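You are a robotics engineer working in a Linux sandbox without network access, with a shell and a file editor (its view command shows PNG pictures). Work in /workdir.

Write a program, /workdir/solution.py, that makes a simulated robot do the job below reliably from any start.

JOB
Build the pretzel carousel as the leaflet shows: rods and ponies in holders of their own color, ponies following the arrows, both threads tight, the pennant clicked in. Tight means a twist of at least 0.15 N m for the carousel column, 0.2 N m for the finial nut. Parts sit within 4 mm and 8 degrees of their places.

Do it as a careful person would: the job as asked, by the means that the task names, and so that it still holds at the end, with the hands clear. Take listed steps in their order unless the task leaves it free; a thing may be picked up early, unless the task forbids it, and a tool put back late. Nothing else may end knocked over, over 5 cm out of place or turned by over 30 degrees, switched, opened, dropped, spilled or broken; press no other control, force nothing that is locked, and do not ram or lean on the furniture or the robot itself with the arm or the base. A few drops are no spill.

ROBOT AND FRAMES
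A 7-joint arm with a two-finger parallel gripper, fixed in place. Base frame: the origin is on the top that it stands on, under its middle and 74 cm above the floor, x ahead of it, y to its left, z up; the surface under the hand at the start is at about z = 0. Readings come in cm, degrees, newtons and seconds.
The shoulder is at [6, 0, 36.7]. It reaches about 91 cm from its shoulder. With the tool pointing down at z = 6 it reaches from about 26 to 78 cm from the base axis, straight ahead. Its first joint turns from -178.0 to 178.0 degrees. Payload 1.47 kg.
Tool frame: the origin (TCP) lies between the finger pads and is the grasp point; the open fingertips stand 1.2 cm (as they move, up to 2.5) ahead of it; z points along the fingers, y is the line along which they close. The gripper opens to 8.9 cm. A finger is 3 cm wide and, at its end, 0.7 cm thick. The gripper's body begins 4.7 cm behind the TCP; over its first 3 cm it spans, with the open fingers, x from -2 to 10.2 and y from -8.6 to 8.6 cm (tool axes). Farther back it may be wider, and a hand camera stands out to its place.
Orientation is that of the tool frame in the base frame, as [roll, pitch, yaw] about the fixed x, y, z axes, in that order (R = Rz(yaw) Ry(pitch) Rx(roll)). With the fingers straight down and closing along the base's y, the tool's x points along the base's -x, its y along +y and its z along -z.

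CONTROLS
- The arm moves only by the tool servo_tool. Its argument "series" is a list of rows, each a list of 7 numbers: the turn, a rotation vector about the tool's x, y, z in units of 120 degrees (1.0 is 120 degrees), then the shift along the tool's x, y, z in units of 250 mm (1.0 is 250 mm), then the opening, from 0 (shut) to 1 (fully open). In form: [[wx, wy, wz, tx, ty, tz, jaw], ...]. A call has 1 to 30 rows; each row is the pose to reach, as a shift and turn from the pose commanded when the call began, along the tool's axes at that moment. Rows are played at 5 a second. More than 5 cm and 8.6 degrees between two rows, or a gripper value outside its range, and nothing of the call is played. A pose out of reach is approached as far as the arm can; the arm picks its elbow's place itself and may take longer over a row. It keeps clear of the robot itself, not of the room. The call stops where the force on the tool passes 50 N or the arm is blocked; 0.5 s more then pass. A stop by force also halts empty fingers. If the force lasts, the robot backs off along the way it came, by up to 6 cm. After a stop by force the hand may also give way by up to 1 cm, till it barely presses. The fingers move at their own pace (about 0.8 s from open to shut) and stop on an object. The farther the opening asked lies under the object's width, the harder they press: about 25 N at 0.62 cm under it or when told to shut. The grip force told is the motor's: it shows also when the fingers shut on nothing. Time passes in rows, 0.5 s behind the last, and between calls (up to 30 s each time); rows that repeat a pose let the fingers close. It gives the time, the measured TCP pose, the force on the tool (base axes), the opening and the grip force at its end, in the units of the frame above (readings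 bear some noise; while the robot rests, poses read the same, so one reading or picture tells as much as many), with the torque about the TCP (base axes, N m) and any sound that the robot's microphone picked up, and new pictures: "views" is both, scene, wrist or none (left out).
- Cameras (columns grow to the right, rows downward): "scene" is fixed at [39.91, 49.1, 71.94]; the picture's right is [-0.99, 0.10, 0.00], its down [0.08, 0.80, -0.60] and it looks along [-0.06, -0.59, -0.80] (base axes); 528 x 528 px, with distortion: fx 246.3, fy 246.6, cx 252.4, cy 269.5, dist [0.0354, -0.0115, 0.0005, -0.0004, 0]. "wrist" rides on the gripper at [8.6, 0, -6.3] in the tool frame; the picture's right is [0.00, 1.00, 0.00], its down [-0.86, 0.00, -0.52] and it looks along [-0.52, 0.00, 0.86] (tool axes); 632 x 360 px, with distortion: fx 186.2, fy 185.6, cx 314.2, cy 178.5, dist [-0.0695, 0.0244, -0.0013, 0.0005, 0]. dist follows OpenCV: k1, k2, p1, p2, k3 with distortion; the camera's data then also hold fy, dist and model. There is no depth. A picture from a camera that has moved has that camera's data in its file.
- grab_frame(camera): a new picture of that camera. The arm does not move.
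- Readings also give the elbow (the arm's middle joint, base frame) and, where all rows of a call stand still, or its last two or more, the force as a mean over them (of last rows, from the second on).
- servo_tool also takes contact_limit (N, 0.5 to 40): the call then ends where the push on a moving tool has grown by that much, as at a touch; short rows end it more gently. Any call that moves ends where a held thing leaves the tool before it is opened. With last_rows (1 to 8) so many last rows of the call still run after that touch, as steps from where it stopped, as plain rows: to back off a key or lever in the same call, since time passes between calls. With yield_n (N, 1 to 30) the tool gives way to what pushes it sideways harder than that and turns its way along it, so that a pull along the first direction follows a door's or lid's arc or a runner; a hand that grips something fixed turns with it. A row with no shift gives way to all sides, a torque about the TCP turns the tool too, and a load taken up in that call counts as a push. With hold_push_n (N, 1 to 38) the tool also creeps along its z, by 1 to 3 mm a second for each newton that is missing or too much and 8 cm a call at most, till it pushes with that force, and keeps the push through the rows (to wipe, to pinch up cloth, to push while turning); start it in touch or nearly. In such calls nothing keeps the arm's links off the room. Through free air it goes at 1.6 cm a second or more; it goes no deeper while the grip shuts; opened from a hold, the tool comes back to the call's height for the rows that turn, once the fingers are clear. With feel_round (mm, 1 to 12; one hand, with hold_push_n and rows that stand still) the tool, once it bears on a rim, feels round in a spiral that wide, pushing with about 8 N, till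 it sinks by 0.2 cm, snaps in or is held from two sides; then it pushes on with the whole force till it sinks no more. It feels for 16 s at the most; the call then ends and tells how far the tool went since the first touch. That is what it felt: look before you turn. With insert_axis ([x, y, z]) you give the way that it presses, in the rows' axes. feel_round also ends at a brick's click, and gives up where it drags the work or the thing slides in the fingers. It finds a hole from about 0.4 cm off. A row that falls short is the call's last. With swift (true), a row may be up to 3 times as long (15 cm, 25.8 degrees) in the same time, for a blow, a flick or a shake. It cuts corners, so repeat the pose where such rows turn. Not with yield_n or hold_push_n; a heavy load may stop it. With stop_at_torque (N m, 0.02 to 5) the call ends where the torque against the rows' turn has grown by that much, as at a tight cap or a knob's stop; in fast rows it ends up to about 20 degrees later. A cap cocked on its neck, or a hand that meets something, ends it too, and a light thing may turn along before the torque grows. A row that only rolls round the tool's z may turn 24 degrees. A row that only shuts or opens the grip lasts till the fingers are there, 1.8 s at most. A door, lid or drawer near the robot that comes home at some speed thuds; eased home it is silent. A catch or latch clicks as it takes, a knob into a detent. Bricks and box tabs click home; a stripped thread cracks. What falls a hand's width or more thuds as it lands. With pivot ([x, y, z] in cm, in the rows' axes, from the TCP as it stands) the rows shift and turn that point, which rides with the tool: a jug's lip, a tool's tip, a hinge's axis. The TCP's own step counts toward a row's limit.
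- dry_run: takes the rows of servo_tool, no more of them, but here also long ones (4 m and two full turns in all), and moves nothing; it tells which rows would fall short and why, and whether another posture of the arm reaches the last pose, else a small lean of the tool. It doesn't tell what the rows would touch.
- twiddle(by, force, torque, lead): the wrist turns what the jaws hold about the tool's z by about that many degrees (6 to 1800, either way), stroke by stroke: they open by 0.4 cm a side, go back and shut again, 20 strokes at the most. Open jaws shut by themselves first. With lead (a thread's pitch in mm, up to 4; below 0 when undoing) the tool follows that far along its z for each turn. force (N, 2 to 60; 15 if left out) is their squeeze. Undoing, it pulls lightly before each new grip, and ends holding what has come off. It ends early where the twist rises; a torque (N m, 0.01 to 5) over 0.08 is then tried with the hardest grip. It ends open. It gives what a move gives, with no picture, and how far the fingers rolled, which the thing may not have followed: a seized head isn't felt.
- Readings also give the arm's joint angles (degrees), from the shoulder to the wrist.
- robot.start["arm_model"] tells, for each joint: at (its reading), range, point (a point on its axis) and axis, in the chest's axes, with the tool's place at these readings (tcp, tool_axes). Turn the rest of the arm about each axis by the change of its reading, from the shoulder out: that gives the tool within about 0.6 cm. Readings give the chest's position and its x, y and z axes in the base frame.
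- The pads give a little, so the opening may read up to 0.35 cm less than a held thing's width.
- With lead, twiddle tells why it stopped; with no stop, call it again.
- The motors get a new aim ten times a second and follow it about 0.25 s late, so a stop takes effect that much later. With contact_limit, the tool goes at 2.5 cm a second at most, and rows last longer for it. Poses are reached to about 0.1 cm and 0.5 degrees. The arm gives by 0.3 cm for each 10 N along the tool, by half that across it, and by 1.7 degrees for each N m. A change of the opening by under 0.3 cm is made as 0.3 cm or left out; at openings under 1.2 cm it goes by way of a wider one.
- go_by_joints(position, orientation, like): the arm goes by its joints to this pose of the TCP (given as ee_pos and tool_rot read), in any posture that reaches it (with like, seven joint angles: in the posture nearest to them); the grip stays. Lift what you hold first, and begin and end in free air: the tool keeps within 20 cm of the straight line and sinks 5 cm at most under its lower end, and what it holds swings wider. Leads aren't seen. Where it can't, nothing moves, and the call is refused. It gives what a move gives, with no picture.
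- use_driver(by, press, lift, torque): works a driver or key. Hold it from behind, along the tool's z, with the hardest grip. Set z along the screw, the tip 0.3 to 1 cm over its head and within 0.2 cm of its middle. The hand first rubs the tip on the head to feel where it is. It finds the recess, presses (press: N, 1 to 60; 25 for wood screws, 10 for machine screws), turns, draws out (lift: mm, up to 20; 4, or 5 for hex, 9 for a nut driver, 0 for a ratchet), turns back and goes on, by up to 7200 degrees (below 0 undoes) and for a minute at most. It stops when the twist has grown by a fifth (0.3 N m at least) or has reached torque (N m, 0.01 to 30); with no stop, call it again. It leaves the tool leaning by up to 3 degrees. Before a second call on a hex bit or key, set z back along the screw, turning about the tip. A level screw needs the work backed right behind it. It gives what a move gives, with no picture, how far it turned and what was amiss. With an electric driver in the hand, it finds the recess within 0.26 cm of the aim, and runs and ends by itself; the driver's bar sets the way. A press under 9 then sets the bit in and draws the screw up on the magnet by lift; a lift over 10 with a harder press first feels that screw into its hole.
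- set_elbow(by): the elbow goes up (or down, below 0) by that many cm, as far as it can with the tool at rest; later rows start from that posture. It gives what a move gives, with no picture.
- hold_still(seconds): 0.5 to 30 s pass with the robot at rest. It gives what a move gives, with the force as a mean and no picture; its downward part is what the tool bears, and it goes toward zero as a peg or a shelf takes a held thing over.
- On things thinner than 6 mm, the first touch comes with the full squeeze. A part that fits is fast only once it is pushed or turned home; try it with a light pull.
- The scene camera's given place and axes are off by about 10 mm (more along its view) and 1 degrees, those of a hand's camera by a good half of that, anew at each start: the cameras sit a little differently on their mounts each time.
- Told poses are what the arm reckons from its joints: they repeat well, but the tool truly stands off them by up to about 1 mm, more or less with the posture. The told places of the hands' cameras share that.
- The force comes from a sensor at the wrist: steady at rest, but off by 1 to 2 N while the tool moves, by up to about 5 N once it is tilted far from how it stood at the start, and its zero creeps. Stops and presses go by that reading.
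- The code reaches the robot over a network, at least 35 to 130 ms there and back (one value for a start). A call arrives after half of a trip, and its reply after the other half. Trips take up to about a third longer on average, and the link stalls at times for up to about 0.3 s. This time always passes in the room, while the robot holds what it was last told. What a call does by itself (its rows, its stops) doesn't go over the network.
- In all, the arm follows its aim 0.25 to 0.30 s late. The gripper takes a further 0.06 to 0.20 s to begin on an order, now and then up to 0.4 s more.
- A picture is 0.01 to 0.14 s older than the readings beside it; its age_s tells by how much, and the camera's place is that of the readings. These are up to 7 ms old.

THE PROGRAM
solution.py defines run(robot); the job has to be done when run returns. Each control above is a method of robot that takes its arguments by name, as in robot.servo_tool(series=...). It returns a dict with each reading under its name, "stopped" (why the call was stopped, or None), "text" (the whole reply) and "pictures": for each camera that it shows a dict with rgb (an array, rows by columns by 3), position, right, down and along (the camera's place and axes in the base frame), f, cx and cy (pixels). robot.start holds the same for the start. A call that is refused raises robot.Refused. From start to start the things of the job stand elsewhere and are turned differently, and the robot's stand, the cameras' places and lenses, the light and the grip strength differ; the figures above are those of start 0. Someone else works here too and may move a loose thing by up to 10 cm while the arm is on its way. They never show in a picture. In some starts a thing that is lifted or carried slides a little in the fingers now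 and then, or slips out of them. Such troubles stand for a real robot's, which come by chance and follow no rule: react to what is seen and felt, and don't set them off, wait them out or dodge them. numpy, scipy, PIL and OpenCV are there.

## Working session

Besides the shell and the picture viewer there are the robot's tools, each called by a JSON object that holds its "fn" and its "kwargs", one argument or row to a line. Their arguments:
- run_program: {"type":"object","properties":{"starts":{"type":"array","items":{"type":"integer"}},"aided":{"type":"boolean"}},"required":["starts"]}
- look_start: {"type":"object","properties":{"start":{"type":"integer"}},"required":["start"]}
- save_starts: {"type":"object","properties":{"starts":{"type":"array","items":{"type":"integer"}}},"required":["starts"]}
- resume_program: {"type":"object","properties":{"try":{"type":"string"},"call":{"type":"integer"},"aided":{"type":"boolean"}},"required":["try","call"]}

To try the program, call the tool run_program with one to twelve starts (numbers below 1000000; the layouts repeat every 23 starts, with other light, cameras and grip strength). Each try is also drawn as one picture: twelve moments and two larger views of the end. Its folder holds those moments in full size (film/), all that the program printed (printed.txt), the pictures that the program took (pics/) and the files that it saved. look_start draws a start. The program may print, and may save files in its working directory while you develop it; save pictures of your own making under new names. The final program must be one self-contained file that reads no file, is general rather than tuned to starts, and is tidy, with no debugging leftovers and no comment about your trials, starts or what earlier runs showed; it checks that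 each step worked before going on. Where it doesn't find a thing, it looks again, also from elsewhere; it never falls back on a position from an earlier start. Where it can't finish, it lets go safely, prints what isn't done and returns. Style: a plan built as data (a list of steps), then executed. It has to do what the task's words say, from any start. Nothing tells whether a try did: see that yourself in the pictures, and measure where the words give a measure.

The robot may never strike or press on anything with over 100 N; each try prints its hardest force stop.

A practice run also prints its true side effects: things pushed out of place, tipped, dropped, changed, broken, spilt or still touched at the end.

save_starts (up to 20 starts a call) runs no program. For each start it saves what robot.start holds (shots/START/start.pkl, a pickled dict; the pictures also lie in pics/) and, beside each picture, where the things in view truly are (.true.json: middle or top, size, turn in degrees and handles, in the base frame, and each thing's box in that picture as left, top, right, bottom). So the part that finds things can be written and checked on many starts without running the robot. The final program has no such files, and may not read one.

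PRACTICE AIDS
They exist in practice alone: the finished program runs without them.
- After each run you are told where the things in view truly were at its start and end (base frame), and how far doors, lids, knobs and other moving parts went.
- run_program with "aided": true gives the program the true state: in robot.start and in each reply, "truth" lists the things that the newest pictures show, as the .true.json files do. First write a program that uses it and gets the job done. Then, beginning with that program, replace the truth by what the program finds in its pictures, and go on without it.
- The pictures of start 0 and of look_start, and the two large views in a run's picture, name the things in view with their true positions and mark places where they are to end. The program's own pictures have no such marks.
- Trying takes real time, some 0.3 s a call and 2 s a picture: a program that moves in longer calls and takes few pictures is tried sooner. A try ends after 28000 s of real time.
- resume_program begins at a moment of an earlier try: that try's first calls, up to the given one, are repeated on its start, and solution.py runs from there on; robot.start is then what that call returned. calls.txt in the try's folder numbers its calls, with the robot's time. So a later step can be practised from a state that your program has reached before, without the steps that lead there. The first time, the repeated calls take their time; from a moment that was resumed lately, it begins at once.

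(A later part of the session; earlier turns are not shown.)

{"fn": "run_program", "kwargs": {
  "starts": [1120,1121,1122,1123,1124,1125,1126,1127,1116,1117,1118,1119]
}}

```text
start 1120: the program ran to its end; ended at 1414 s after 663 calls; force stops 0; side effects: none; picture: runs/074_start1120/film.png
truly, at the start (base frame, cm): carousel base middle [26.6, 14.1, 2.1], turned -86.0 degrees; rod guide middle [32.8, 35.0, 1.0], turned -95.0 degrees; pink pretzel rod middle [23.3, -4.3, 7.4], turned 94.0 degrees; white pretzel rod middle [34.6, -3.5, 7.4], turned 94.0 degrees; pink pretzel rod middle [27.1, -4.0, 7.4], turned 94.0 degrees; white pretzel rod middle [38.4, -3.2, 7.4], turned 94.0 degrees; pink pretzel rod middle [30.8, -3.8, 7.4], turned 94.0 degrees; white pretzel rod middle [42.2, -2.9, 7.4], turned 94.0 degrees; blue pony middle [17.9, -18.0, 4.0], turned -73.0 degrees; yellow pony middle [23.7, -16.3, 4.0], turned -73.0 degrees; purple pony middle [29.4, -14.6, 4.0], turned -73.0 degrees; blue pony middle [20.4, -26.3, 4.0], turned -73.0 degrees; yellow pony middle [26.1, -24.6, 4.0], turned -73.0 degrees; purple pony middle [31.9, -22.9, 4.0], turned -73.0 degrees; striped canopy middle [38.2, 55.5, 2.9], turned 123.0 degrees; carousel column middle [7.1, 43.8, 1.1], turned 89.0 degrees
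truly, at the end (base frame, cm): carousel base middle [35.0, 11.0, 2.1], turned -86.0 degrees; white pretzel rod middle [32.8, 14.4, 8.8], turned 153.0 degrees; purple pony middle [41.1, 15.1, 5.6], turned 123.0 degrees; blue pony middle [34.5, 18.4, 5.6], turned -177.0 degrees; yellow pony middle [28.3, 14.3, 5.6], turned -117.0 degrees; purple pony middle [28.8, 6.9, 5.6], turned -57.0 degrees; striped canopy middle [34.9, 11.0, 15.9], turned 106.0 degrees; finial nut middle [35.0, 11.0, 20.2], turned -113.0 degrees; pennant middle [34.1, 12.4, 22.7], turned 121.0 degrees; peg block middle [20.0, 31.5, 1.2], turned -90.0 degrees; rod holder middle [30.7, -3.8, 1.5], turned -86.0 degrees; leaflet middle [56.0, 13.3, 13.3], turned -91.0 degrees
done: make room round the base
done: screw on the column
done: seat the rod guide
done: seat the white rod
done: seat the white rod
done: seat the white rod
done: seat the pink rod
done: seat the pink rod
done: seat the pink rod
done: seat the purple pony
done: seat the yellow pony
done: seat the blue pony
done: seat the purple pony
done: seat the yellow pony
done: seat the blue pony
done: look over the base
done: seat the canopy
done: screw on the finial nut
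done: click in the pennant
done: look over the base

start 1121: the program ran to its end; ended at 1596 s after 744 calls; force stops 0; side effects: none; picture: runs/074_start1121/film.png
truly, at the start (base frame, cm): carousel base middle [27.3, 21.7, 2.1], turned 123.0 degrees; rod guide middle [56.0, 11.1, 1.0], turned -145.0 degrees; pink pretzel rod middle [26.7, -3.4, 7.4], turned 42.0 degrees; white pretzel rod middle [34.2, -11.9, 7.4], turned 42.0 degrees; pink pretzel rod middle [29.2, -6.2, 7.4], turned 42.0 degrees; white pretzel rod middle [36.8, -14.8, 7.4], turned 42.0 degrees; pink pretzel rod middle [31.7, -9.1, 7.4], turned 42.0 degrees; white pretzel rod middle [39.3, -17.6, 7.4], turned 42.0 degrees; blue pony middle [19.7, -14.3, 4.0], turned -141.0 degrees; yellow pony middle [23.5, -19.0, 4.0], turned -141.0 degrees; purple pony middle [27.3, -23.6, 4.0], turned -141.0 degrees; blue pony middle [13.1, -19.8, 4.0], turned -141.0 degrees; yellow pony middle [16.9, -24.4, 4.0], turned -141.0 degrees; purple pony middle [20.7, -29.1, 4.0], turned -141.0 degrees; striped canopy middle [68.8, 36.5, 2.9], turned -36.0 degrees; carousel column middle [78.2, 20.6, 1.1], turned -130.0 degrees
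truly, at the end (base frame, cm): carousel base middle [39.3, 7.9, 2.1], turned 123.0 degrees; white pretzel rod middle [42.9, 6.1, 8.8], turned 93.0 degrees; pink pretzel rod middle [39.5, 3.9, 8.8], turned 10.0 degrees; white pretzel rod middle [35.9, 5.7, 8.8], turned -57.0 degrees; pink pretzel rod middle [35.7, 9.7, 8.8], turned -177.0 degrees; blue pony middle [43.3, 1.7, 5.6], turned 33.0 degrees; yellow pony middle [46.7, 8.2, 5.6], turned 93.0 degrees; purple pony middle [35.9, 1.4, 5.6], turned -27.0 degrees; blue pony middle [35.4, 14.1, 5.6], turned -147.0 degrees; yellow pony middle [31.9, 7.5, 5.6], turned -88.0 degrees; striped canopy middle [39.3, 7.9, 15.9], turned -35.0 degrees; carousel column middle [39.3, 7.9, 11.2], turned -98.0 degrees; finial nut middle [39.3, 7.9, 20.2], turned 98.0 degrees; pennant middle [40.1, 9.3, 22.7], turned 64.0 degrees; rod holder middle [31.6, -8.9, 1.5], turned -138.0 degrees; peg block middle [50.6, 22.3, 1.2], turned -135.0 degrees
done: make room round the base
done: screw on the column
done: seat the rod guide
done: seat the white rod
done: seat the white rod
done: seat the white rod
done: seat the pink rod
done: seat the pink rod
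done: seat the pink rod
done: seat the purple pony
done: seat the purple pony
done: seat the yellow pony
done: seat the yellow pony
done: seat the blue pony
done: seat the blue pony
done: look over the base
done: seat the canopy
done: screw on the finial nut
done: click in the pennant
done: look over the base

start 1122: the program ran to its end; ended at 1873 s after 966 calls; force stops 1, the hardest at 77 N; side effects: none; picture: runs/074_start1122/film.png
truly, at the start (base frame, cm): carousel base middle [37.8, -2.5, 2.1], turned -135.0 degrees; rod guide middle [53.1, 8.2, 1.0], turned -153.0 degrees; pink pretzel rod middle [22.0, -6.1, 7.4], turned 49.0 degrees; white pretzel rod middle [30.6, -13.5, 7.4], turned 49.0 degrees; pink pretzel rod middle [24.9, -8.6, 7.4], turned 49.0 degrees; white pretzel rod middle [33.5, -16.0, 7.4], turned 49.0 degrees; pink pretzel rod middle [27.8, -11.0, 7.4], turned 49.0 degrees; white pretzel rod middle [36.4, -18.5, 7.4], turned 49.0 degrees; blue pony middle [17.9, -18.9, 4.0], turned -156.0 degrees; yellow pony middle [20.3, -24.4, 4.0], turned -156.0 degrees; purple pony middle [22.7, -29.9, 4.0], turned -156.0 degrees; blue pony middle [10.0, -22.3, 4.0], turned -156.0 degrees; yellow pony middle [12.4, -27.8, 4.0], turned -156.0 degrees; purple pony middle [14.8, -33.3, 4.0], turned -156.0 degrees; striped canopy middle [72.3, 21.2, 2.9], turned -14.0 degrees; carousel column middle [22.2, 5.1, 1.1], turned -152.0 degrees
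truly, at the end (base frame, cm): carousel base middle [37.8, -2.5, 2.1], turned -135.0 degrees; white pretzel rod middle [40.5, -5.4, 8.8], turned 75.0 degrees; pink pretzel rod middle [36.6, -6.2, 8.8], turned -60.0 degrees; white pretzel rod middle [33.9, -3.2, 8.8], turned 91.0 degrees; blue pony middle [32.5, -7.7, 5.6], turned -45.0 degrees; yellow pony middle [39.7, -9.6, 5.6], turned 14.0 degrees; purple pony middle [45.0, -4.4, 5.6], turned 75.0 degrees; yellow pony middle [35.9, 4.7, 5.6], turned -166.0 degrees; purple pony middle [30.7, -0.5, 5.6], turned -106.0 degrees; striped canopy middle [37.8, -2.4, 15.9], turned -27.0 degrees; finial nut middle [37.8, -2.5, 20.2], turned 88.0 degrees; pennant middle [38.6, -1.0, 22.7], turned 60.0 degrees; rod holder middle [27.6, -10.9, 1.5], turned -131.0 degrees; peg block middle [43.5, 15.2, 1.2], turned -135.0 degrees; leaflet middle [54.6, -22.1, 13.3], turned -133.0 degrees; pony board middle [16.0, -26.1, 1.1], turned -157.0 degrees
done: make room round the base
done: screw on the column
done: seat the rod guide
done: seat the white rod
done: seat the white rod
done: seat the white rod
done: seat the pink rod
done: seat the pink rod
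done: seat the pink rod
done: seat the purple pony
done: seat the purple pony
done: seat the yellow pony
done: seat the yellow pony
seat the blue pony: the blue pony is not where it was
seat the blue pony: the blue pony doesn't go in
done: make room round the base
seat the blue pony: the blue pony doesn't go in
done: make room round the base
done: seat the blue pony
seat the blue pony: the blue pony is not where it was
done: seat the blue pony
done: look over the base
done: seat the canopy
warning: stopped in row 2: the force on the tool passed its limit at 77 N (the readings are from after the stop); the commanded pose is now the measured one
screw on the finial nut: the finial nut is not where it was
done: screw on the finial nut
done: click in the pennant
done: look over the base

start 1123: the program ran to its end; ended at 1339 s after 661 calls; force stops 0; side effects: none; picture: runs/074_start1123/film.png
truly, at the start (base frame, cm): carousel base middle [32.3, 36.0, 2.1], turned -86.0 degrees; rod guide middle [34.8, 56.5, 1.0], turned -165.0 degrees; pink pretzel rod middle [20.9, 21.8, 7.4], turned 87.0 degrees; white pretzel rod middle [32.3, 21.2, 7.4], turned 87.0 degrees; pink pretzel rod middle [24.7, 21.6, 7.4], turned 87.0 degrees; white pretzel rod middle [36.1, 21.0, 7.4], turned 87.0 degrees; pink pretzel rod middle [28.5, 21.4, 7.4], turned 87.0 degrees; white pretzel rod middle [39.9, 20.8, 7.4], turned 87.0 degrees; blue pony middle [28.3, 1.9, 4.0], turned -54.0 degrees; yellow pony middle [33.1, 5.4, 4.0], turned -54.0 degrees; purple pony middle [37.9, 9.0, 4.0], turned -54.0 degrees; blue pony middle [33.3, -5.1, 4.0], turned -54.0 degrees; yellow pony middle [38.2, -1.5, 4.0], turned -54.0 degrees; purple pony middle [43.0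, 2.0, 4.0], turned -54.0 degrees; striped canopy middle [33.3, 77.6, 2.9], turned 54.0 degrees; carousel column middle [14.8, 33.2, 1.1], turned 4.0 degrees
truly, at the end (base frame, cm): carousel base middle [32.3, 36.0, 2.1], turned -86.0 degrees; blue pony middle [32.8, 28.6, 5.6], turned 3.0 degrees; yellow pony middle [25.6, 39.2, 5.6], turned -116.0 degrees; purple pony middle [26.1, 31.9, 5.6], turned -56.0 degrees; striped canopy middle [32.3, 36.0, 15.9], turned 59.0 degrees; finial nut middle [32.3, 36.0, 20.2], turned 161.0 degrees; pennant middle [32.6, 37.6, 22.7], turned 79.0 degrees; rod holder middle [28.3, 21.4, 1.5], turned -93.0 degrees; peg block middle [20.0, 51.5, 1.2], turned -90.0 degrees; leaflet middle [55.5, 38.5, 13.3], turned -93.0 degrees
done: make room round the base
done: screw on the column
done: seat the rod guide
done: seat the white rod
done: seat the white rod
done: seat the white rod
done: seat the pink rod
done: seat the pink rod
done: seat the pink rod
done: seat the purple pony
done: seat the purple pony
done: seat the yellow pony
done: seat the blue pony
done: seat the yellow pony
done: seat the blue pony
done: look over the base
done: seat the canopy
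done: screw on the finial nut
done: click in the pennant
done: look over the base

start 1124: the program ran to its end; ended at 1334 s after 599 calls; force stops 0; side effects: none; picture: runs/074_start1124/film.png
truly, at the start (base frame, cm): carousel base middle [33.9, -3.4, 2.1], turned -51.0 degrees; rod guide middle [28.2, 22.6, 1.0], turned 37.0 degrees; pink pretzel rod middle [44.8, -15.6, 7.4], turned 129.0 degrees; white pretzel rod middle [53.6, -8.4, 7.4], turned 129.0 degrees; pink pretzel rod middle [47.7, -13.2, 7.4], turned 129.0 degrees; white pretzel rod middle [56.5, -6.0, 7.4], turned 129.0 degrees; pink pretzel rod middle [50.7, -10.8, 7.4], turned 129.0 degrees; white pretzel rod middle [59.5, -3.6, 7.4], turned 129.0 degrees; blue pony middle [54.7, -28.8, 4.0], turned -24.0 degrees; yellow pony middle [57.1, -23.3, 4.0], turned -24.0 degrees; purple pony middle [59.5, -17.8, 4.0], turned -24.0 degrees; blue pony middle [62.5, -32.3, 4.0], turned -24.0 degrees; yellow pony middle [65.0, -26.8, 4.0], turned -24.0 degrees; purple pony middle [67.4, -21.3, 4.0], turned -24.0 degrees; striped canopy middle [6.9, 33.8, 2.9], turned 96.0 degrees; carousel column middle [46.8, 7.8, 1.1], turned -58.0 degrees
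truly, at the end (base frame, cm): carousel base middle [33.9, -3.4, 2.1], turned -51.0 degrees; pink pretzel rod middle [33.2, 0.5, 8.8], turned 144.0 degrees; white pretzel rod middle [36.9, -1.0, 8.8], turned 144.0 degrees; white pretzel rod middle [30.1, -2.0, 8.8], turned 139.0 degrees; yellow pony middle [26.5, -4.6, 5.6], turned -81.0 degrees; blue pony middle [29.2, 2.3, 5.6], turned -141.0 degrees; yellow pony middle [41.1, -2.3, 5.6], turned 99.0 degrees; purple pony middle [36.5, 3.5, 5.6], turned 159.0 degrees; striped canopy middle [33.8, -3.4, 15.9], turned -89.0 degrees; carousel column middle [33.9, -3.4, 11.2], turned -38.0 degrees; finial nut middle [33.9, -3.4, 20.2], turned -112.0 degrees; pennant middle [32.6, -4.5, 22.7], turned -141.0 degrees; peg block middle [20.2, 8.1, 1.2], turned -45.0 degrees; leaflet middle [57.9, 19.7, 13.3], turned -49.0 degrees; rod holder middle [50.5, -10.9, 1.5], turned -51.0 degrees
done: make room round the base
done: screw on the column
done: seat the rod guide
done: seat the pink rod
done: seat the pink rod
done: seat the pink rod
done: seat the white rod
done: seat the white rod
done: seat the white rod
done: seat the yellow pony
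done: seat the purple pony
done: seat the blue pony
done: seat the yellow pony
done: seat the purple pony
done: seat the blue pony
done: look over the base
done: seat the canopy
screw on the finial nut: the finial nut is not where it was
done: screw on the finial nut
done: click in the pennant
done: look over the base

start 1125: the program ran to its end; ended at 1373 s after 688 calls; force stops 0; side effects: none; picture: runs/074_start1125/film.png
truly, at the start (base frame, cm): carousel base middle [47.1, 1.3, 2.1], turned -136.0 degrees; rod guide middle [63.4, 14.5, 1.0], turned -121.0 degrees; pink pretzel rod middle [25.7, 0.3, 7.4], turned 40.0 degrees; white pretzel rod middle [33.1, -8.4, 7.4], turned 40.0 degrees; pink pretzel rod middle [28.2, -2.6, 7.4], turned 40.0 degrees; white pretzel rod middle [35.5, -11.3, 7.4], turned 40.0 degrees; pink pretzel rod middle [30.6, -5.5, 7.4], turned 40.0 degrees; white pretzel rod middle [38.0, -14.2, 7.4], turned 40.0 degrees; blue pony middle [16.3, -15.8, 4.0], turned -113.0 degrees; yellow pony middle [21.8, -18.2, 4.0], turned -113.0 degrees; purple pony middle [27.3, -20.6, 4.0], turned -113.0 degrees; blue pony middle [12.9, -23.7, 4.0], turned -113.0 degrees; yellow pony middle [18.4, -26.1, 4.0], turned -113.0 degrees; purple pony middle [23.9, -28.5, 4.0], turned -113.0 degrees; striped canopy middle [73.7, 31.1, 2.9], turned 48.0 degrees; carousel column middle [41.9, 27.0, 1.1], turned 32.0 degrees
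truly, at the end (base frame, cm): carousel base middle [47.1, 1.3, 2.1], turned -136.0 degrees; pink pretzel rod middle [44.3, 4.2, 8.8], turned 164.0 degrees; white pretzel rod middle [48.1, 5.1, 8.8], turned 104.0 degrees; blue pony middle [41.7, -3.9, 5.6], turned -46.0 degrees; blue pony middle [52.3, 6.4, 5.6], turned 134.0 degrees; yellow pony middle [45.3, 8.5, 5.6], turned -166.0 degrees; purple pony middle [40.0, 3.3, 5.6], turned -106.0 degrees; striped canopy middle [47.1, 1.2, 15.9], turned 31.0 degrees; carousel column middle [47.1, 1.3, 11.2], turned -88.0 degrees; finial nut middle [47.1, 1.3, 20.2], turned 86.0 degrees; pennant middle [48.3, 2.4, 22.7], turned 43.0 degrees; rod holder middle [30.5, -5.3, 1.5], turned -140.0 degrees; peg block middle [50.6, 22.3, 1.2], turned -135.0 degrees; leaflet middle [64.3, -14.8, 13.3], turned -135.0 degrees
done: make room round the base
done: screw on the column
seat the rod guide: the rod guide is not where it was
done: seat the rod guide
done: seat the white rod
done: seat the white rod
done: seat the white rod
done: seat the pink rod
done: seat the pink rod
done: seat the pink rod
done: seat the purple pony
done: seat the purple pony
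done: seat the yellow pony
done: seat the blue pony
done: seat the yellow pony
done: seat the blue pony
done: look over the base
done: seat the canopy
done: screw on the finial nut
done: click in the pennant
done: look over the base

start 1126: the program ran to its end; ended at 1497 s after 729 calls; force stops 0; side effects: none; picture: runs/074_start1126/film.png
truly, at the start (base frame, cm): carousel base middle [39.5, 8.1, 2.1], turned 51.0 degrees; rod guide middle [64.7, 13.2, 1.0], turned -137.0 degrees; pink pretzel rod middle [25.6, -1.4, 7.4], turned 43.0 degrees; white pretzel rod middle [33.4, -9.8, 7.4], turned 43.0 degrees; pink pretzel rod middle [28.2, -4.2, 7.4], turned 43.0 degrees; white pretzel rod middle [35.9, -12.6, 7.4], turned 43.0 degrees; pink pretzel rod middle [30.8, -7.0, 7.4], turned 43.0 degrees; white pretzel rod middle [38.5, -15.4, 7.4], turned 43.0 degrees; blue pony middle [16.9, -14.5, 4.0], turned -126.0 degrees; yellow pony middle [21.7, -18.0, 4.0], turned -126.0 degrees; purple pony middle [26.6, -21.5, 4.0], turned -126.0 degrees; blue pony middle [11.9, -21.5, 4.0], turned -126.0 degrees; yellow pony middle [16.7, -25.0, 4.0], turned -126.0 degrees; purple pony middle [21.6, -28.5, 4.0], turned -126.0 degrees; striped canopy middle [79.3, 26.1, 2.9], turned -147.0 degrees; carousel column middle [47.1, 28.2, 1.1], turned -6.0 degrees
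truly, at the end (base frame, cm): carousel base middle [39.5, 8.2, 2.1], turned 51.0 degrees; pink pretzel rod middle [40.2, 12.1, 8.8], turned 111.0 degrees; blue pony middle [44.2, 13.9, 5.6], turned 142.0 degrees; yellow pony middle [36.9, 15.1, 5.6], turned -159.0 degrees; purple pony middle [32.2, 9.4, 5.6], turned -99.0 degrees; striped canopy middle [39.5, 8.2, 15.9], turned -134.0 degrees; finial nut middle [39.5, 8.2, 20.2], turned 86.0 degrees; pennant middle [40.5, 9.5, 22.7], turned 51.0 degrees; rod holder middle [30.6, -6.7, 1.5], turned -137.0 degrees; peg block middle [55.3, 22.3, 1.2], turned -128.0 degrees
done: make room round the base
done: screw on the column
done: seat the rod guide
done: seat the white rod
done: seat the white rod
done: seat the white rod
done: seat the pink rod
done: seat the pink rod
done: seat the pink rod
done: seat the purple pony
done: seat the purple pony
done: seat the yellow pony
done: seat the yellow pony
done: seat the blue pony
done: seat the blue pony
done: look over the base
done: seat the canopy
done: screw on the finial nut
done: click in the pennant
done: look over the base

start 1127: the program ran to its end; ended at 1545 s after 734 calls; force stops 0; side effects: none; picture: runs/074_start1127/film.png
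truly, at the start (base frame, cm): carousel base middle [22.5, -6.1, 2.1], turned 90.0 degrees; rod guide middle [32.3, 11.3, 1.0], turned -90.0 degrees; pink pretzel rod middle [18.5, -21.2, 7.4], turned 89.0 degrees; white pretzel rod middle [29.9, -21.4, 7.4], turned 89.0 degrees; pink pretzel rod middle [22.3, -21.3, 7.4], turned 89.0 degrees; white pretzel rod middle [33.7, -21.5, 7.4], turned 89.0 degrees; pink pretzel rod middle [26.1, -21.3, 7.4], turned 89.0 degrees; white pretzel rod middle [37.5, -21.5, 7.4], turned 89.0 degrees; blue pony middle [18.1, -31.3, 4.0], turned -118.0 degrees; yellow pony middle [23.4, -34.1, 4.0], turned -118.0 degrees; purple pony middle [28.7, -36.9, 4.0], turned -118.0 degrees; blue pony middle [14.0, -38.9, 4.0], turned -118.0 degrees; yellow pony middle [19.3, -41.7, 4.0], turned -118.0 degrees; purple pony middle [24.6, -44.5, 4.0], turned -118.0 degrees; striped canopy middle [48.8, 32.1, 2.9], turned 166.0 degrees; carousel column middle [13.6, 35.5, 1.1], turned -161.0 degrees
truly, at the end (base frame, cm): carousel base middle [1.0, -33.0, 2.1], turned 112.0 degrees; white pretzel rod middle [1.6, -29.1, 8.8], turned 112.0 degrees; pink pretzel rod middle [4.8, -31.5, 8.8], turned 82.0 degrees; white pretzel rod middle [4.1, -35.5, 8.8], turned 22.0 degrees; blue pony middle [-1.7, -26.1, 5.6], turned -158.0 degrees; yellow pony middle [8.4, -34.1, 5.6], turned 82.0 degrees; blue pony middle [3.8, -39.9, 5.6], turned 22.0 degrees; purple pony middle [5.6, -27.2, 5.6], turned 142.0 degrees; striped canopy middle [1.0, -33.0, 15.9], turned -39.0 degrees; carousel column middle [1.0, -33.0, 11.2], turned 42.0 degrees; finial nut middle [1.0, -33.0, 20.2], turned -118.0 degrees; pennant middle [-0.6, -32.9, 22.7], turned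 174.0 degrees; rod holder middle [25.9, -21.3, 1.5], turned -91.0 degrees; pony board middle [21.2, -38.2, 1.1], turned -117.0 degrees; peg block middle [20.0, 11.5, 1.2], turned -90.0 degrees; leaflet middle [52.4, -12.0, 13.3], turned -90.0 degrees
done: make room round the base
done: screw on the column
done: seat the rod guide
done: seat the white rod
done: seat the white rod
done: seat the white rod
done: seat the pink rod
done: seat the pink rod
done: seat the pink rod
done: seat the yellow pony
done: seat the purple pony
done: seat the purple pony
done: seat the blue pony
done: seat the yellow pony
done: seat the blue pony
done: look over the base
done: seat the canopy
done: screw on the finial nut
done: click in the pennant
done: look over the base

start 1116: the program ran to its end; ended at 1427 s after 638 calls; force stops 0; side effects: none; picture: runs/074_start1116/film.png
truly, at the start (base frame, cm): carousel base middle [33.4, 10.8, 2.1], turned -53.0 degrees; rod guide middle [19.8, 24.4, 1.0], turned 48.0 degrees; pink pretzel rod middle [38.3, -6.2, 7.4], turned 131.0 degrees; white pretzel rod middle [47.0, 1.2, 7.4], turned 131.0 degrees; pink pretzel rod middle [41.2, -3.7, 7.4], turned 131.0 degrees; white pretzel rod middle [49.9, 3.7, 7.4], turned 131.0 degrees; pink pretzel rod middle [44.1, -1.3, 7.4], turned 131.0 degrees; white pretzel rod middle [52.7, 6.2, 7.4], turned 131.0 degrees; blue pony middle [43.0, -17.3, 4.0], turned -78.0 degrees; yellow pony middle [48.8, -16.1, 4.0], turned -78.0 degrees; purple pony middle [54.7, -14.8, 4.0], turned -78.0 degrees; blue pony middle [44.7, -25.7, 4.0], turned -78.0 degrees; yellow pony middle [50.6, -24.5, 4.0], turned -78.0 degrees; purple pony middle [56.5, -23.3, 4.0],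 turned -78.0 degrees; striped canopy middle [8.3, 51.0, 2.9], turned 44.0 degrees; carousel column middle [22.7, 2.7, 1.1], turned 164.0 degrees
truly, at the end (base frame, cm): carousel base middle [27.9, -28.2, 2.1], turned -53.0 degrees; pink pretzel rod middle [27.4, -24.1, 8.8], turned 97.0 degrees; white pretzel rod middle [24.2, -26.6, 8.8], turned -173.0 degrees; white pretzel rod middle [31.0, -25.7, 8.8], turned 37.0 degrees; blue pony middle [23.5, -22.2, 5.6], turned -144.0 degrees; yellow pony middle [20.6, -29.1, 5.6], turned -84.0 degrees; yellow pony middle [35.3, -27.3, 5.6], turned 97.0 degrees; purple pony middle [30.7, -21.4, 5.6], turned 157.0 degrees; striped canopy middle [27.9, -28.2, 15.9], turned -173.0 degrees; carousel column middle [27.9, -28.2, 11.2], turned -23.0 degrees; finial nut middle [27.9, -28.2, 20.2], turned -69.0 degrees; pennant middle [26.2, -28.4, 22.7], turned -170.0 degrees; pony board middle [49.8, -20.5, 1.1], turned -78.0 degrees; rod holder middle [43.9, -1.4, 1.5], turned -49.0 degrees
done: make room round the base
done: screw on the column
done: seat the rod guide
done: seat the white rod
done: seat the white rod
done: seat the white rod
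done: seat the pink rod
done: seat the pink rod
done: seat the pink rod
done: seat the yellow pony
done: seat the blue pony
done: seat the blue pony
done: seat the yellow pony
done: seat the purple pony
done: seat the purple pony
done: look over the base
done: seat the canopy
done: screw on the finial nut
done: click in the pennant
done: look over the base

start 1117: the program ran to its end; ended at 1310 s after 624 calls; force stops 0; side effects: none; picture: runs/074_start1117/film.png
truly, at the start (base frame, cm): carousel base middle [40.3, 28.1, 2.1], turned 101.0 degrees; rod guide middle [19.8, 29.6, 1.0], turned 22.0 degrees; pink pretzel rod middle [57.2, 11.8, 7.4], turned 179.0 degrees; white pretzel rod middle [57.5, 23.2, 7.4], turned 179.0 degrees; pink pretzel rod middle [57.3, 15.6, 7.4], turned 179.0 degrees; white pretzel rod middle [57.6, 27.0, 7.4], turned 179.0 degrees; pink pretzel rod middle [57.4, 19.4, 7.4], turned 179.0 degrees; white pretzel rod middle [57.7, 30.8, 7.4], turned 179.0 degrees; blue pony middle [68.9, 19.0, 4.0], turned -10.0 degrees; yellow pony middle [69.9, 24.9, 4.0], turned -10.0 degrees; purple pony middle [70.9, 30.8, 4.0], turned -10.0 degrees; blue pony middle [77.3, 17.5, 4.0], turned -10.0 degrees; yellow pony middle [78.3, 23.4, 4.0], turned -10.0 degrees; purple pony middle [79.3, 29.4, 4.0], turned -10.0 degrees; striped canopy middle [-2.1, 30.9, 2.9], turned -43.0 degrees; carousel column middle [44.3, 6.4, 1.1], turned -133.0 degrees
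truly, at the end (base frame, cm): carousel base middle [40.3, 28.1, 2.1], turned 101.0 degrees; blue pony middle [38.9, 35.4, 5.6], turned -169.0 degrees; yellow pony middle [33.3, 30.5, 5.6], turned -110.0 degrees; purple pony middle [45.8, 32.9, 5.6], turned 130.0 degrees; purple pony middle [34.6, 23.3, 5.6], turned -50.0 degrees; striped canopy middle [40.3, 28.0, 15.9], turned -22.0 degrees; finial nut middle [40.3, 28.1, 20.2], turned -113.0 degrees; pennant middle [41.5, 29.2, 22.7], turned 42.0 degrees; leaflet middle [37.6, 50.8, 13.3], turned -1.0 degrees; peg block middle [23.5, 15.0, 1.2], turned 0.0 degrees
done: make room round the base
done: screw on the column
done: seat the rod guide
done: seat the pink rod
done: seat the pink rod
done: seat the pink rod
done: seat the white rod
done: seat the white rod
done: seat the white rod
done: seat the blue pony
done: seat the yellow pony
done: seat the purple pony
done: seat the blue pony
done: seat the yellow pony
done: seat the purple pony
done: look over the base
done: seat the canopy
done: screw on the finial nut
done: click in the pennant
done: look over the base

start 1118: the program ran to its end; ended at 1490 s after 761 calls; force stops 0; side effects: none; picture: runs/074_start1118/film.png
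truly, at the start (base frame, cm): carousel base middle [33.9, 14.7, 2.1], turned -55.0 degrees; rod guide middle [59.8, 13.3, 1.0], turned 23.0 degrees; pink pretzel rod middle [23.1, 1.3, 7.4], turned 48.0 degrees; white pretzel rod middle [31.6, -6.3, 7.4], turned 48.0 degrees; pink pretzel rod middle [25.9, -1.2, 7.4], turned 48.0 degrees; white pretzel rod middle [34.4, -8.8, 7.4], turned 48.0 degrees; pink pretzel rod middle [28.7, -3.7, 7.4], turned 48.0 degrees; white pretzel rod middle [37.2, -11.4, 7.4], turned 48.0 degrees; blue pony middle [22.2, -16.5, 4.0], turned -141.0 degrees; yellow pony middle [25.9, -21.2, 4.0], turned -141.0 degrees; purple pony middle [29.7, -25.9, 4.0], turned -141.0 degrees; blue pony middle [15.5, -21.9, 4.0], turned -141.0 degrees; yellow pony middle [19.2, -26.6, 4.0], turned -141.0 degrees; purple pony middle [23.0, -31.2, 4.0], turned -141.0 degrees; striped canopy middle [82.4, 23.8, 2.9], turned -158.0 degrees; carousel column middle [51.9, 2.8, 1.1], turned 155.0 degrees
truly, at the end (base frame, cm): carousel base middle [35.2, 34.5, 2.1], turned -54.0 degrees; pink pretzel rod middle [38.8, 32.9, 8.8], turned -24.0 degrees; pink pretzel rod middle [31.9, 32.1, 8.8], turned -143.0 degrees; white pretzel rod middle [35.6, 30.5, 8.8], turned 7.0 degrees; blue pony middle [39.6, 28.5, 5.6], turned 36.0 degrees; yellow pony middle [42.5, 35.3, 5.6], turned 96.0 degrees; purple pony middle [32.2, 27.7, 5.6], turned -24.0 degrees; blue pony middle [30.7, 40.4, 5.6], turned -144.0 degrees; yellow pony middle [27.9, 33.6, 5.6], turned -84.0 degrees; striped canopy middle [35.2, 34.5, 15.9], turned -105.0 degrees; finial nut middle [35.2, 34.5, 20.2], turned -174.0 degrees; pennant middle [35.4, 36.1, 22.7], turned 80.0 degrees
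done: make room round the base
done: screw on the column
done: seat the rod guide
done: seat the white rod
done: seat the white rod
done: seat the white rod
done: seat the pink rod
done: seat the pink rod
done: seat the pink rod
done: seat the purple pony
done: seat the purple pony
seat the yellow pony: the yellow pony doesn't go in
done: make room round the base
done: seat the yellow pony
done: seat the yellow pony
done: seat the blue pony
done: seat the blue pony
done: look over the base
done: seat the canopy
done: screw on the finial nut
done: click in the pennant
done: look over the base

start 1119: the program ran to its end; ended at 1919 s after 973 calls; force stops 0; side effects: none; picture: runs/074_start1119/film.png
truly, at the start (base frame, cm): carousel base middle [31.8, 7.0, 2.1], turned 39.0 degrees; rod guide middle [44.8, -6.4, 1.0], turned 47.0 degrees; pink pretzel rod middle [23.1, -9.3, 7.4], turned 36.0 degrees; white pretzel rod middle [29.9, -18.5, 7.4], turned 36.0 degrees; pink pretzel rod middle [25.4, -12.3, 7.4], turned 36.0 degrees; white pretzel rod middle [32.1, -21.5, 7.4], turned 36.0 degrees; pink pretzel rod middle [27.6, -15.4, 7.4], turned 36.0 degrees; white pretzel rod middle [34.4, -24.6, 7.4], turned 36.0 degrees; blue pony middle [8.8, -19.4, 4.0], turned -125.0 degrees; yellow pony middle [13.7, -22.9, 4.0], turned -125.0 degrees; purple pony middle [18.6, -26.3, 4.0], turned -125.0 degrees; blue pony middle [3.9, -26.4, 4.0], turned -125.0 degrees; yellow pony middle [8.8, -29.9, 4.0], turned -125.0 degrees; purple pony middle [13.7, -33.3, 4.0], turned -125.0 degrees; striped canopy middle [72.0, 21.8, 2.9], turned 71.0 degrees; carousel column middle [55.9, 12.2, 1.1], turned 179.0 degrees
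truly, at the end (base frame, cm): carousel base middle [31.5, 30.8, 2.1], turned 39.0 degrees; pink pretzel rod middle [34.1, 27.7, 8.8], turned 9.0 degrees; white pretzel rod middle [30.1, 27.1, 8.8], turned -6.0 degrees; pink pretzel rod middle [27.6, 30.2, 8.8], turned -141.0 degrees; yellow pony middle [32.6, 23.5, 5.6], turned 8.0 degrees; purple pony middle [38.4, 28.1, 5.6], turned 68.0 degrees; blue pony middle [25.8, 26.2, 5.6], turned -51.0 degrees; purple pony middle [24.6, 33.5, 5.6], turned -112.0 degrees; striped canopy middle [31.6, 30.8, 15.9], turned 109.0 degrees; carousel column middle [31.5, 30.8, 11.2], turned 109.0 degrees; finial nut middle [31.5, 30.8, 20.2], turned 79.0 degrees; pennant middle [31.3, 32.5, 22.7], turned 98.0 degrees; peg block middle [45.1, 15.9, 1.2], turned -135.0 degrees
make room round the base: the base is not where it was
done: make room round the base
done: screw on the column
done: seat the rod guide
done: seat the white rod
done: seat the white rod
done: seat the white rod
done: seat the pink rod
done: seat the pink rod
done: seat the pink rod
seat the purple pony: the arm was stopped on its way: the held thing left the tool; the commanded pose is now the measured one
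done: seat the purple pony
done: seat the yellow pony
done: seat the purple pony
done: seat the blue pony
seat the yellow pony: things don't stand as planned
done: seat the yellow pony
seat the blue pony: the blue pony doesn't go in
seat the blue pony: the blue pony is not where it was
seat the blue pony: the blue pony is not where it was
done: seat the blue pony
done: look over the base
seat the canopy: the canopy is not where it was
done: seat the canopy
done: screw on the finial nut
done: click in the pennant
done: look over the base
```

```bash
cd /workdir && cat t_last.py; python3 t_last.py runs/074_start11{16,17,18,19,20,21,22,23,24,25,26,27}; ls runs/074_start1122 | head; tail -150 runs/074_start1122/calls.txt | tr '\n' ';' | cut -c1-4500
```

```text
# the last six wrist pictures (pony flanks) of tries -> v/a.png
import sys,glob
from PIL import Image,ImageDraw
ds=sys.argv[1:]; W,H,Z=104,104,1.8
M=Image.new('RGB',(int(6*W*Z),int(len(ds)*H*Z)))
for r,d in enumerate(ds):
    fs=sorted(glob.glob(d+'/pics/*_wrist.png'),key=lambda f:int(f.split('/')[-1].split('_')[0]))[-6:]
    for c,f in enumerate(fs):
        im=Image.open(f).convert('RGB').crop((316-W//2,180-H//2,316+W//2,180+H//2)).resize((int(W*Z),int(H*Z)),Image.LANCZOS).rotate(180)
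        ImageDraw.Draw(im).text((3,3),d[-4:],fill=(255,0,0)); M.paste(im,(int(c*W*Z),int(r*H*Z)))
M.save('v/a.png')
calls.txt
film
film.png
pics
printed.txt
solution.py
811 1510.0 s servo_tool;812 1511.6 s servo_tool;813 1513.2 s servo_tool;814 1514.8 s servo_tool;815 1516.2 s servo_tool;816 1516.3 s grab_frame;817 1518.4 s servo_tool;818 1523.7 s servo_tool;819 1524.7 s servo_tool;820 1525.8 s servo_tool;821 1528.7 s servo_tool;822 1528.7 s grab_frame;823 1530.1 s go_by_joints;824 1530.2 s grab_frame;825 1531.7 s go_by_joints;826 1531.8 s grab_frame;827 1533.1 s go_by_joints;828 1535.0 s go_by_joints;829 1535.1 s grab_frame;830 1537.5 s go_by_joints;831 1537.6 s grab_frame;832 1540.1 s go_by_joints;833 1540.2 s grab_frame;834 1542.8 s go_by_joints;835 1542.9 s grab_frame;836 1545.4 s servo_tool;837 1547.8 s go_by_joints;838 1549.2 s go_by_joints;839 1550.7 s go_by_joints;840 1550.8 s grab_frame;841 1556.4 s servo_tool;842 1556.5 s grab_frame;843 1558.3 s servo_tool;844 1559.7 s servo_tool;845 1560.9 s servo_tool;846 1562.1 s servo_tool;847 1565.5 s servo_tool;848 1567.5 s go_by_joints;849 1567.6 s grab_frame;850 1570.5 s go_by_joints;851 1571.8 s go_by_joints;852 1571.9 s grab_frame;853 1573.8 s servo_tool;854 1573.9 s grab_frame;855 1575.0 s servo_tool;856 1581.6 s servo_tool;857 1583.0 s servo_tool;858 1584.0 s servo_tool;859 1586.2 s servo_tool;860 1587.4 s servo_tool;861 1587.5 s grab_frame;862 1588.5 s servo_tool;863 1589.9 s go_by_joints;864 1591.2 s go_by_joints;865 1591.3 s grab_frame;866 1596.9 s servo_tool;867 1597.0 s grab_frame;868 1598.9 s servo_tool;869 1600.3 s servo_tool;870 1601.5 s servo_tool;871 1602.7 s servo_tool;872 1605.9 s servo_tool;873 1606.9 s servo_tool;874 1608.3 s servo_tool;875 1613.0 s go_by_joints;876 1613.1 s grab_frame;877 1616.4 s go_by_joints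;878 1616.5 s grab_frame;879 1619.8 s go_by_joints;880 1619.9 s grab_frame;881 1623.2 s servo_tool;882 1624.8 s go_by_joints;883 1624.8 s grab_frame;884 1630.4 s servo_tool;885 1630.5 s grab_frame;886 1632.3 s servo_tool;887 1633.8 s servo_tool;888 1635.0 s servo_tool;889 1636.0 s servo_tool;890 1639.4 s servo_tool;891 1640.7 s go_by_joints;892 1642.0 s go_by_joints;893 1642.0 s grab_frame;894 1643.4 s servo_tool;895 1643.5 s grab_frame;896 1645.4 s servo_tool;897 1647.1 s servo_tool;898 1710.9 s twiddle;899 1771.5 s twiddle;900 1794.0 s twiddle;901 1795.3 s servo_tool;902 1798.2 s servo_tool;903 1799.0 s servo_tool;904 1799.8 s servo_tool;905 1800.5 s servo_tool;906 1801.4 s servo_tool;907 1802.6 s servo_tool;908 1803.8 s servo_tool;909 1805.0 s servo_tool;910 1806.2 s servo_tool;911 1807.2 s servo_tool;912 1808.4 s servo_tool;913 1809.8 s servo_tool;914 1811.4 s servo_tool;915 1814.0 s servo_tool;916 1815.3 s go_by_joints;917 1817.8 s go_by_joints;918 1817.9 s grab_frame;919 1822.9 s servo_tool;920 1823.0 s grab_frame;921 1824.5 s servo_tool;922 1826.3 s servo_tool;923 1827.5 s servo_tool;924 1828.7 s servo_tool;925 1831.7 s servo_tool;926 1833.3 s go_by_joints;927 1835.1 s go_by_joints;928 1836.7 s go_by_joints;929 1836.8 s grab_frame;930 1838.5 s servo_tool;931 1838.6 s grab_frame;932 1840.1 s servo_tool;933 1841.9 s servo_tool;934 1843.5 s servo_tool;935 1843.6 s grab_frame;936 1843.7 s grab_frame;937 1847.0 s servo_tool;938 1848.0 s servo_tool;939 1849.0 s servo_tool;940 1850.0 s servo_tool;941 1851.0 s servo_tool;942 1852.6 s servo_tool;943 1853.8 s servo_tool;944 1855.4 s servo_tool;945 1856.7 s go_by_joints;946 1858.0 s go_by_joints;947 1858.0 s grab_frame;948 1859.7 s go_by_joints;949 1859.8 s grab_frame;950 1861.8 s go_by_joints;951 1863.0 s go_by_joints;952 1863.0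 s grab_frame;953 1864.7 s go_by_joints;954 1864.7 s grab_frame;955 1866.4 s go_by_joints;956 1866.5 s grab_frame;957 1868.5 s go_by_joints;958 1870.8 s go_by_joints;959 1870.9 s grab_frame;960 1873.0 s go_by_joints;
```

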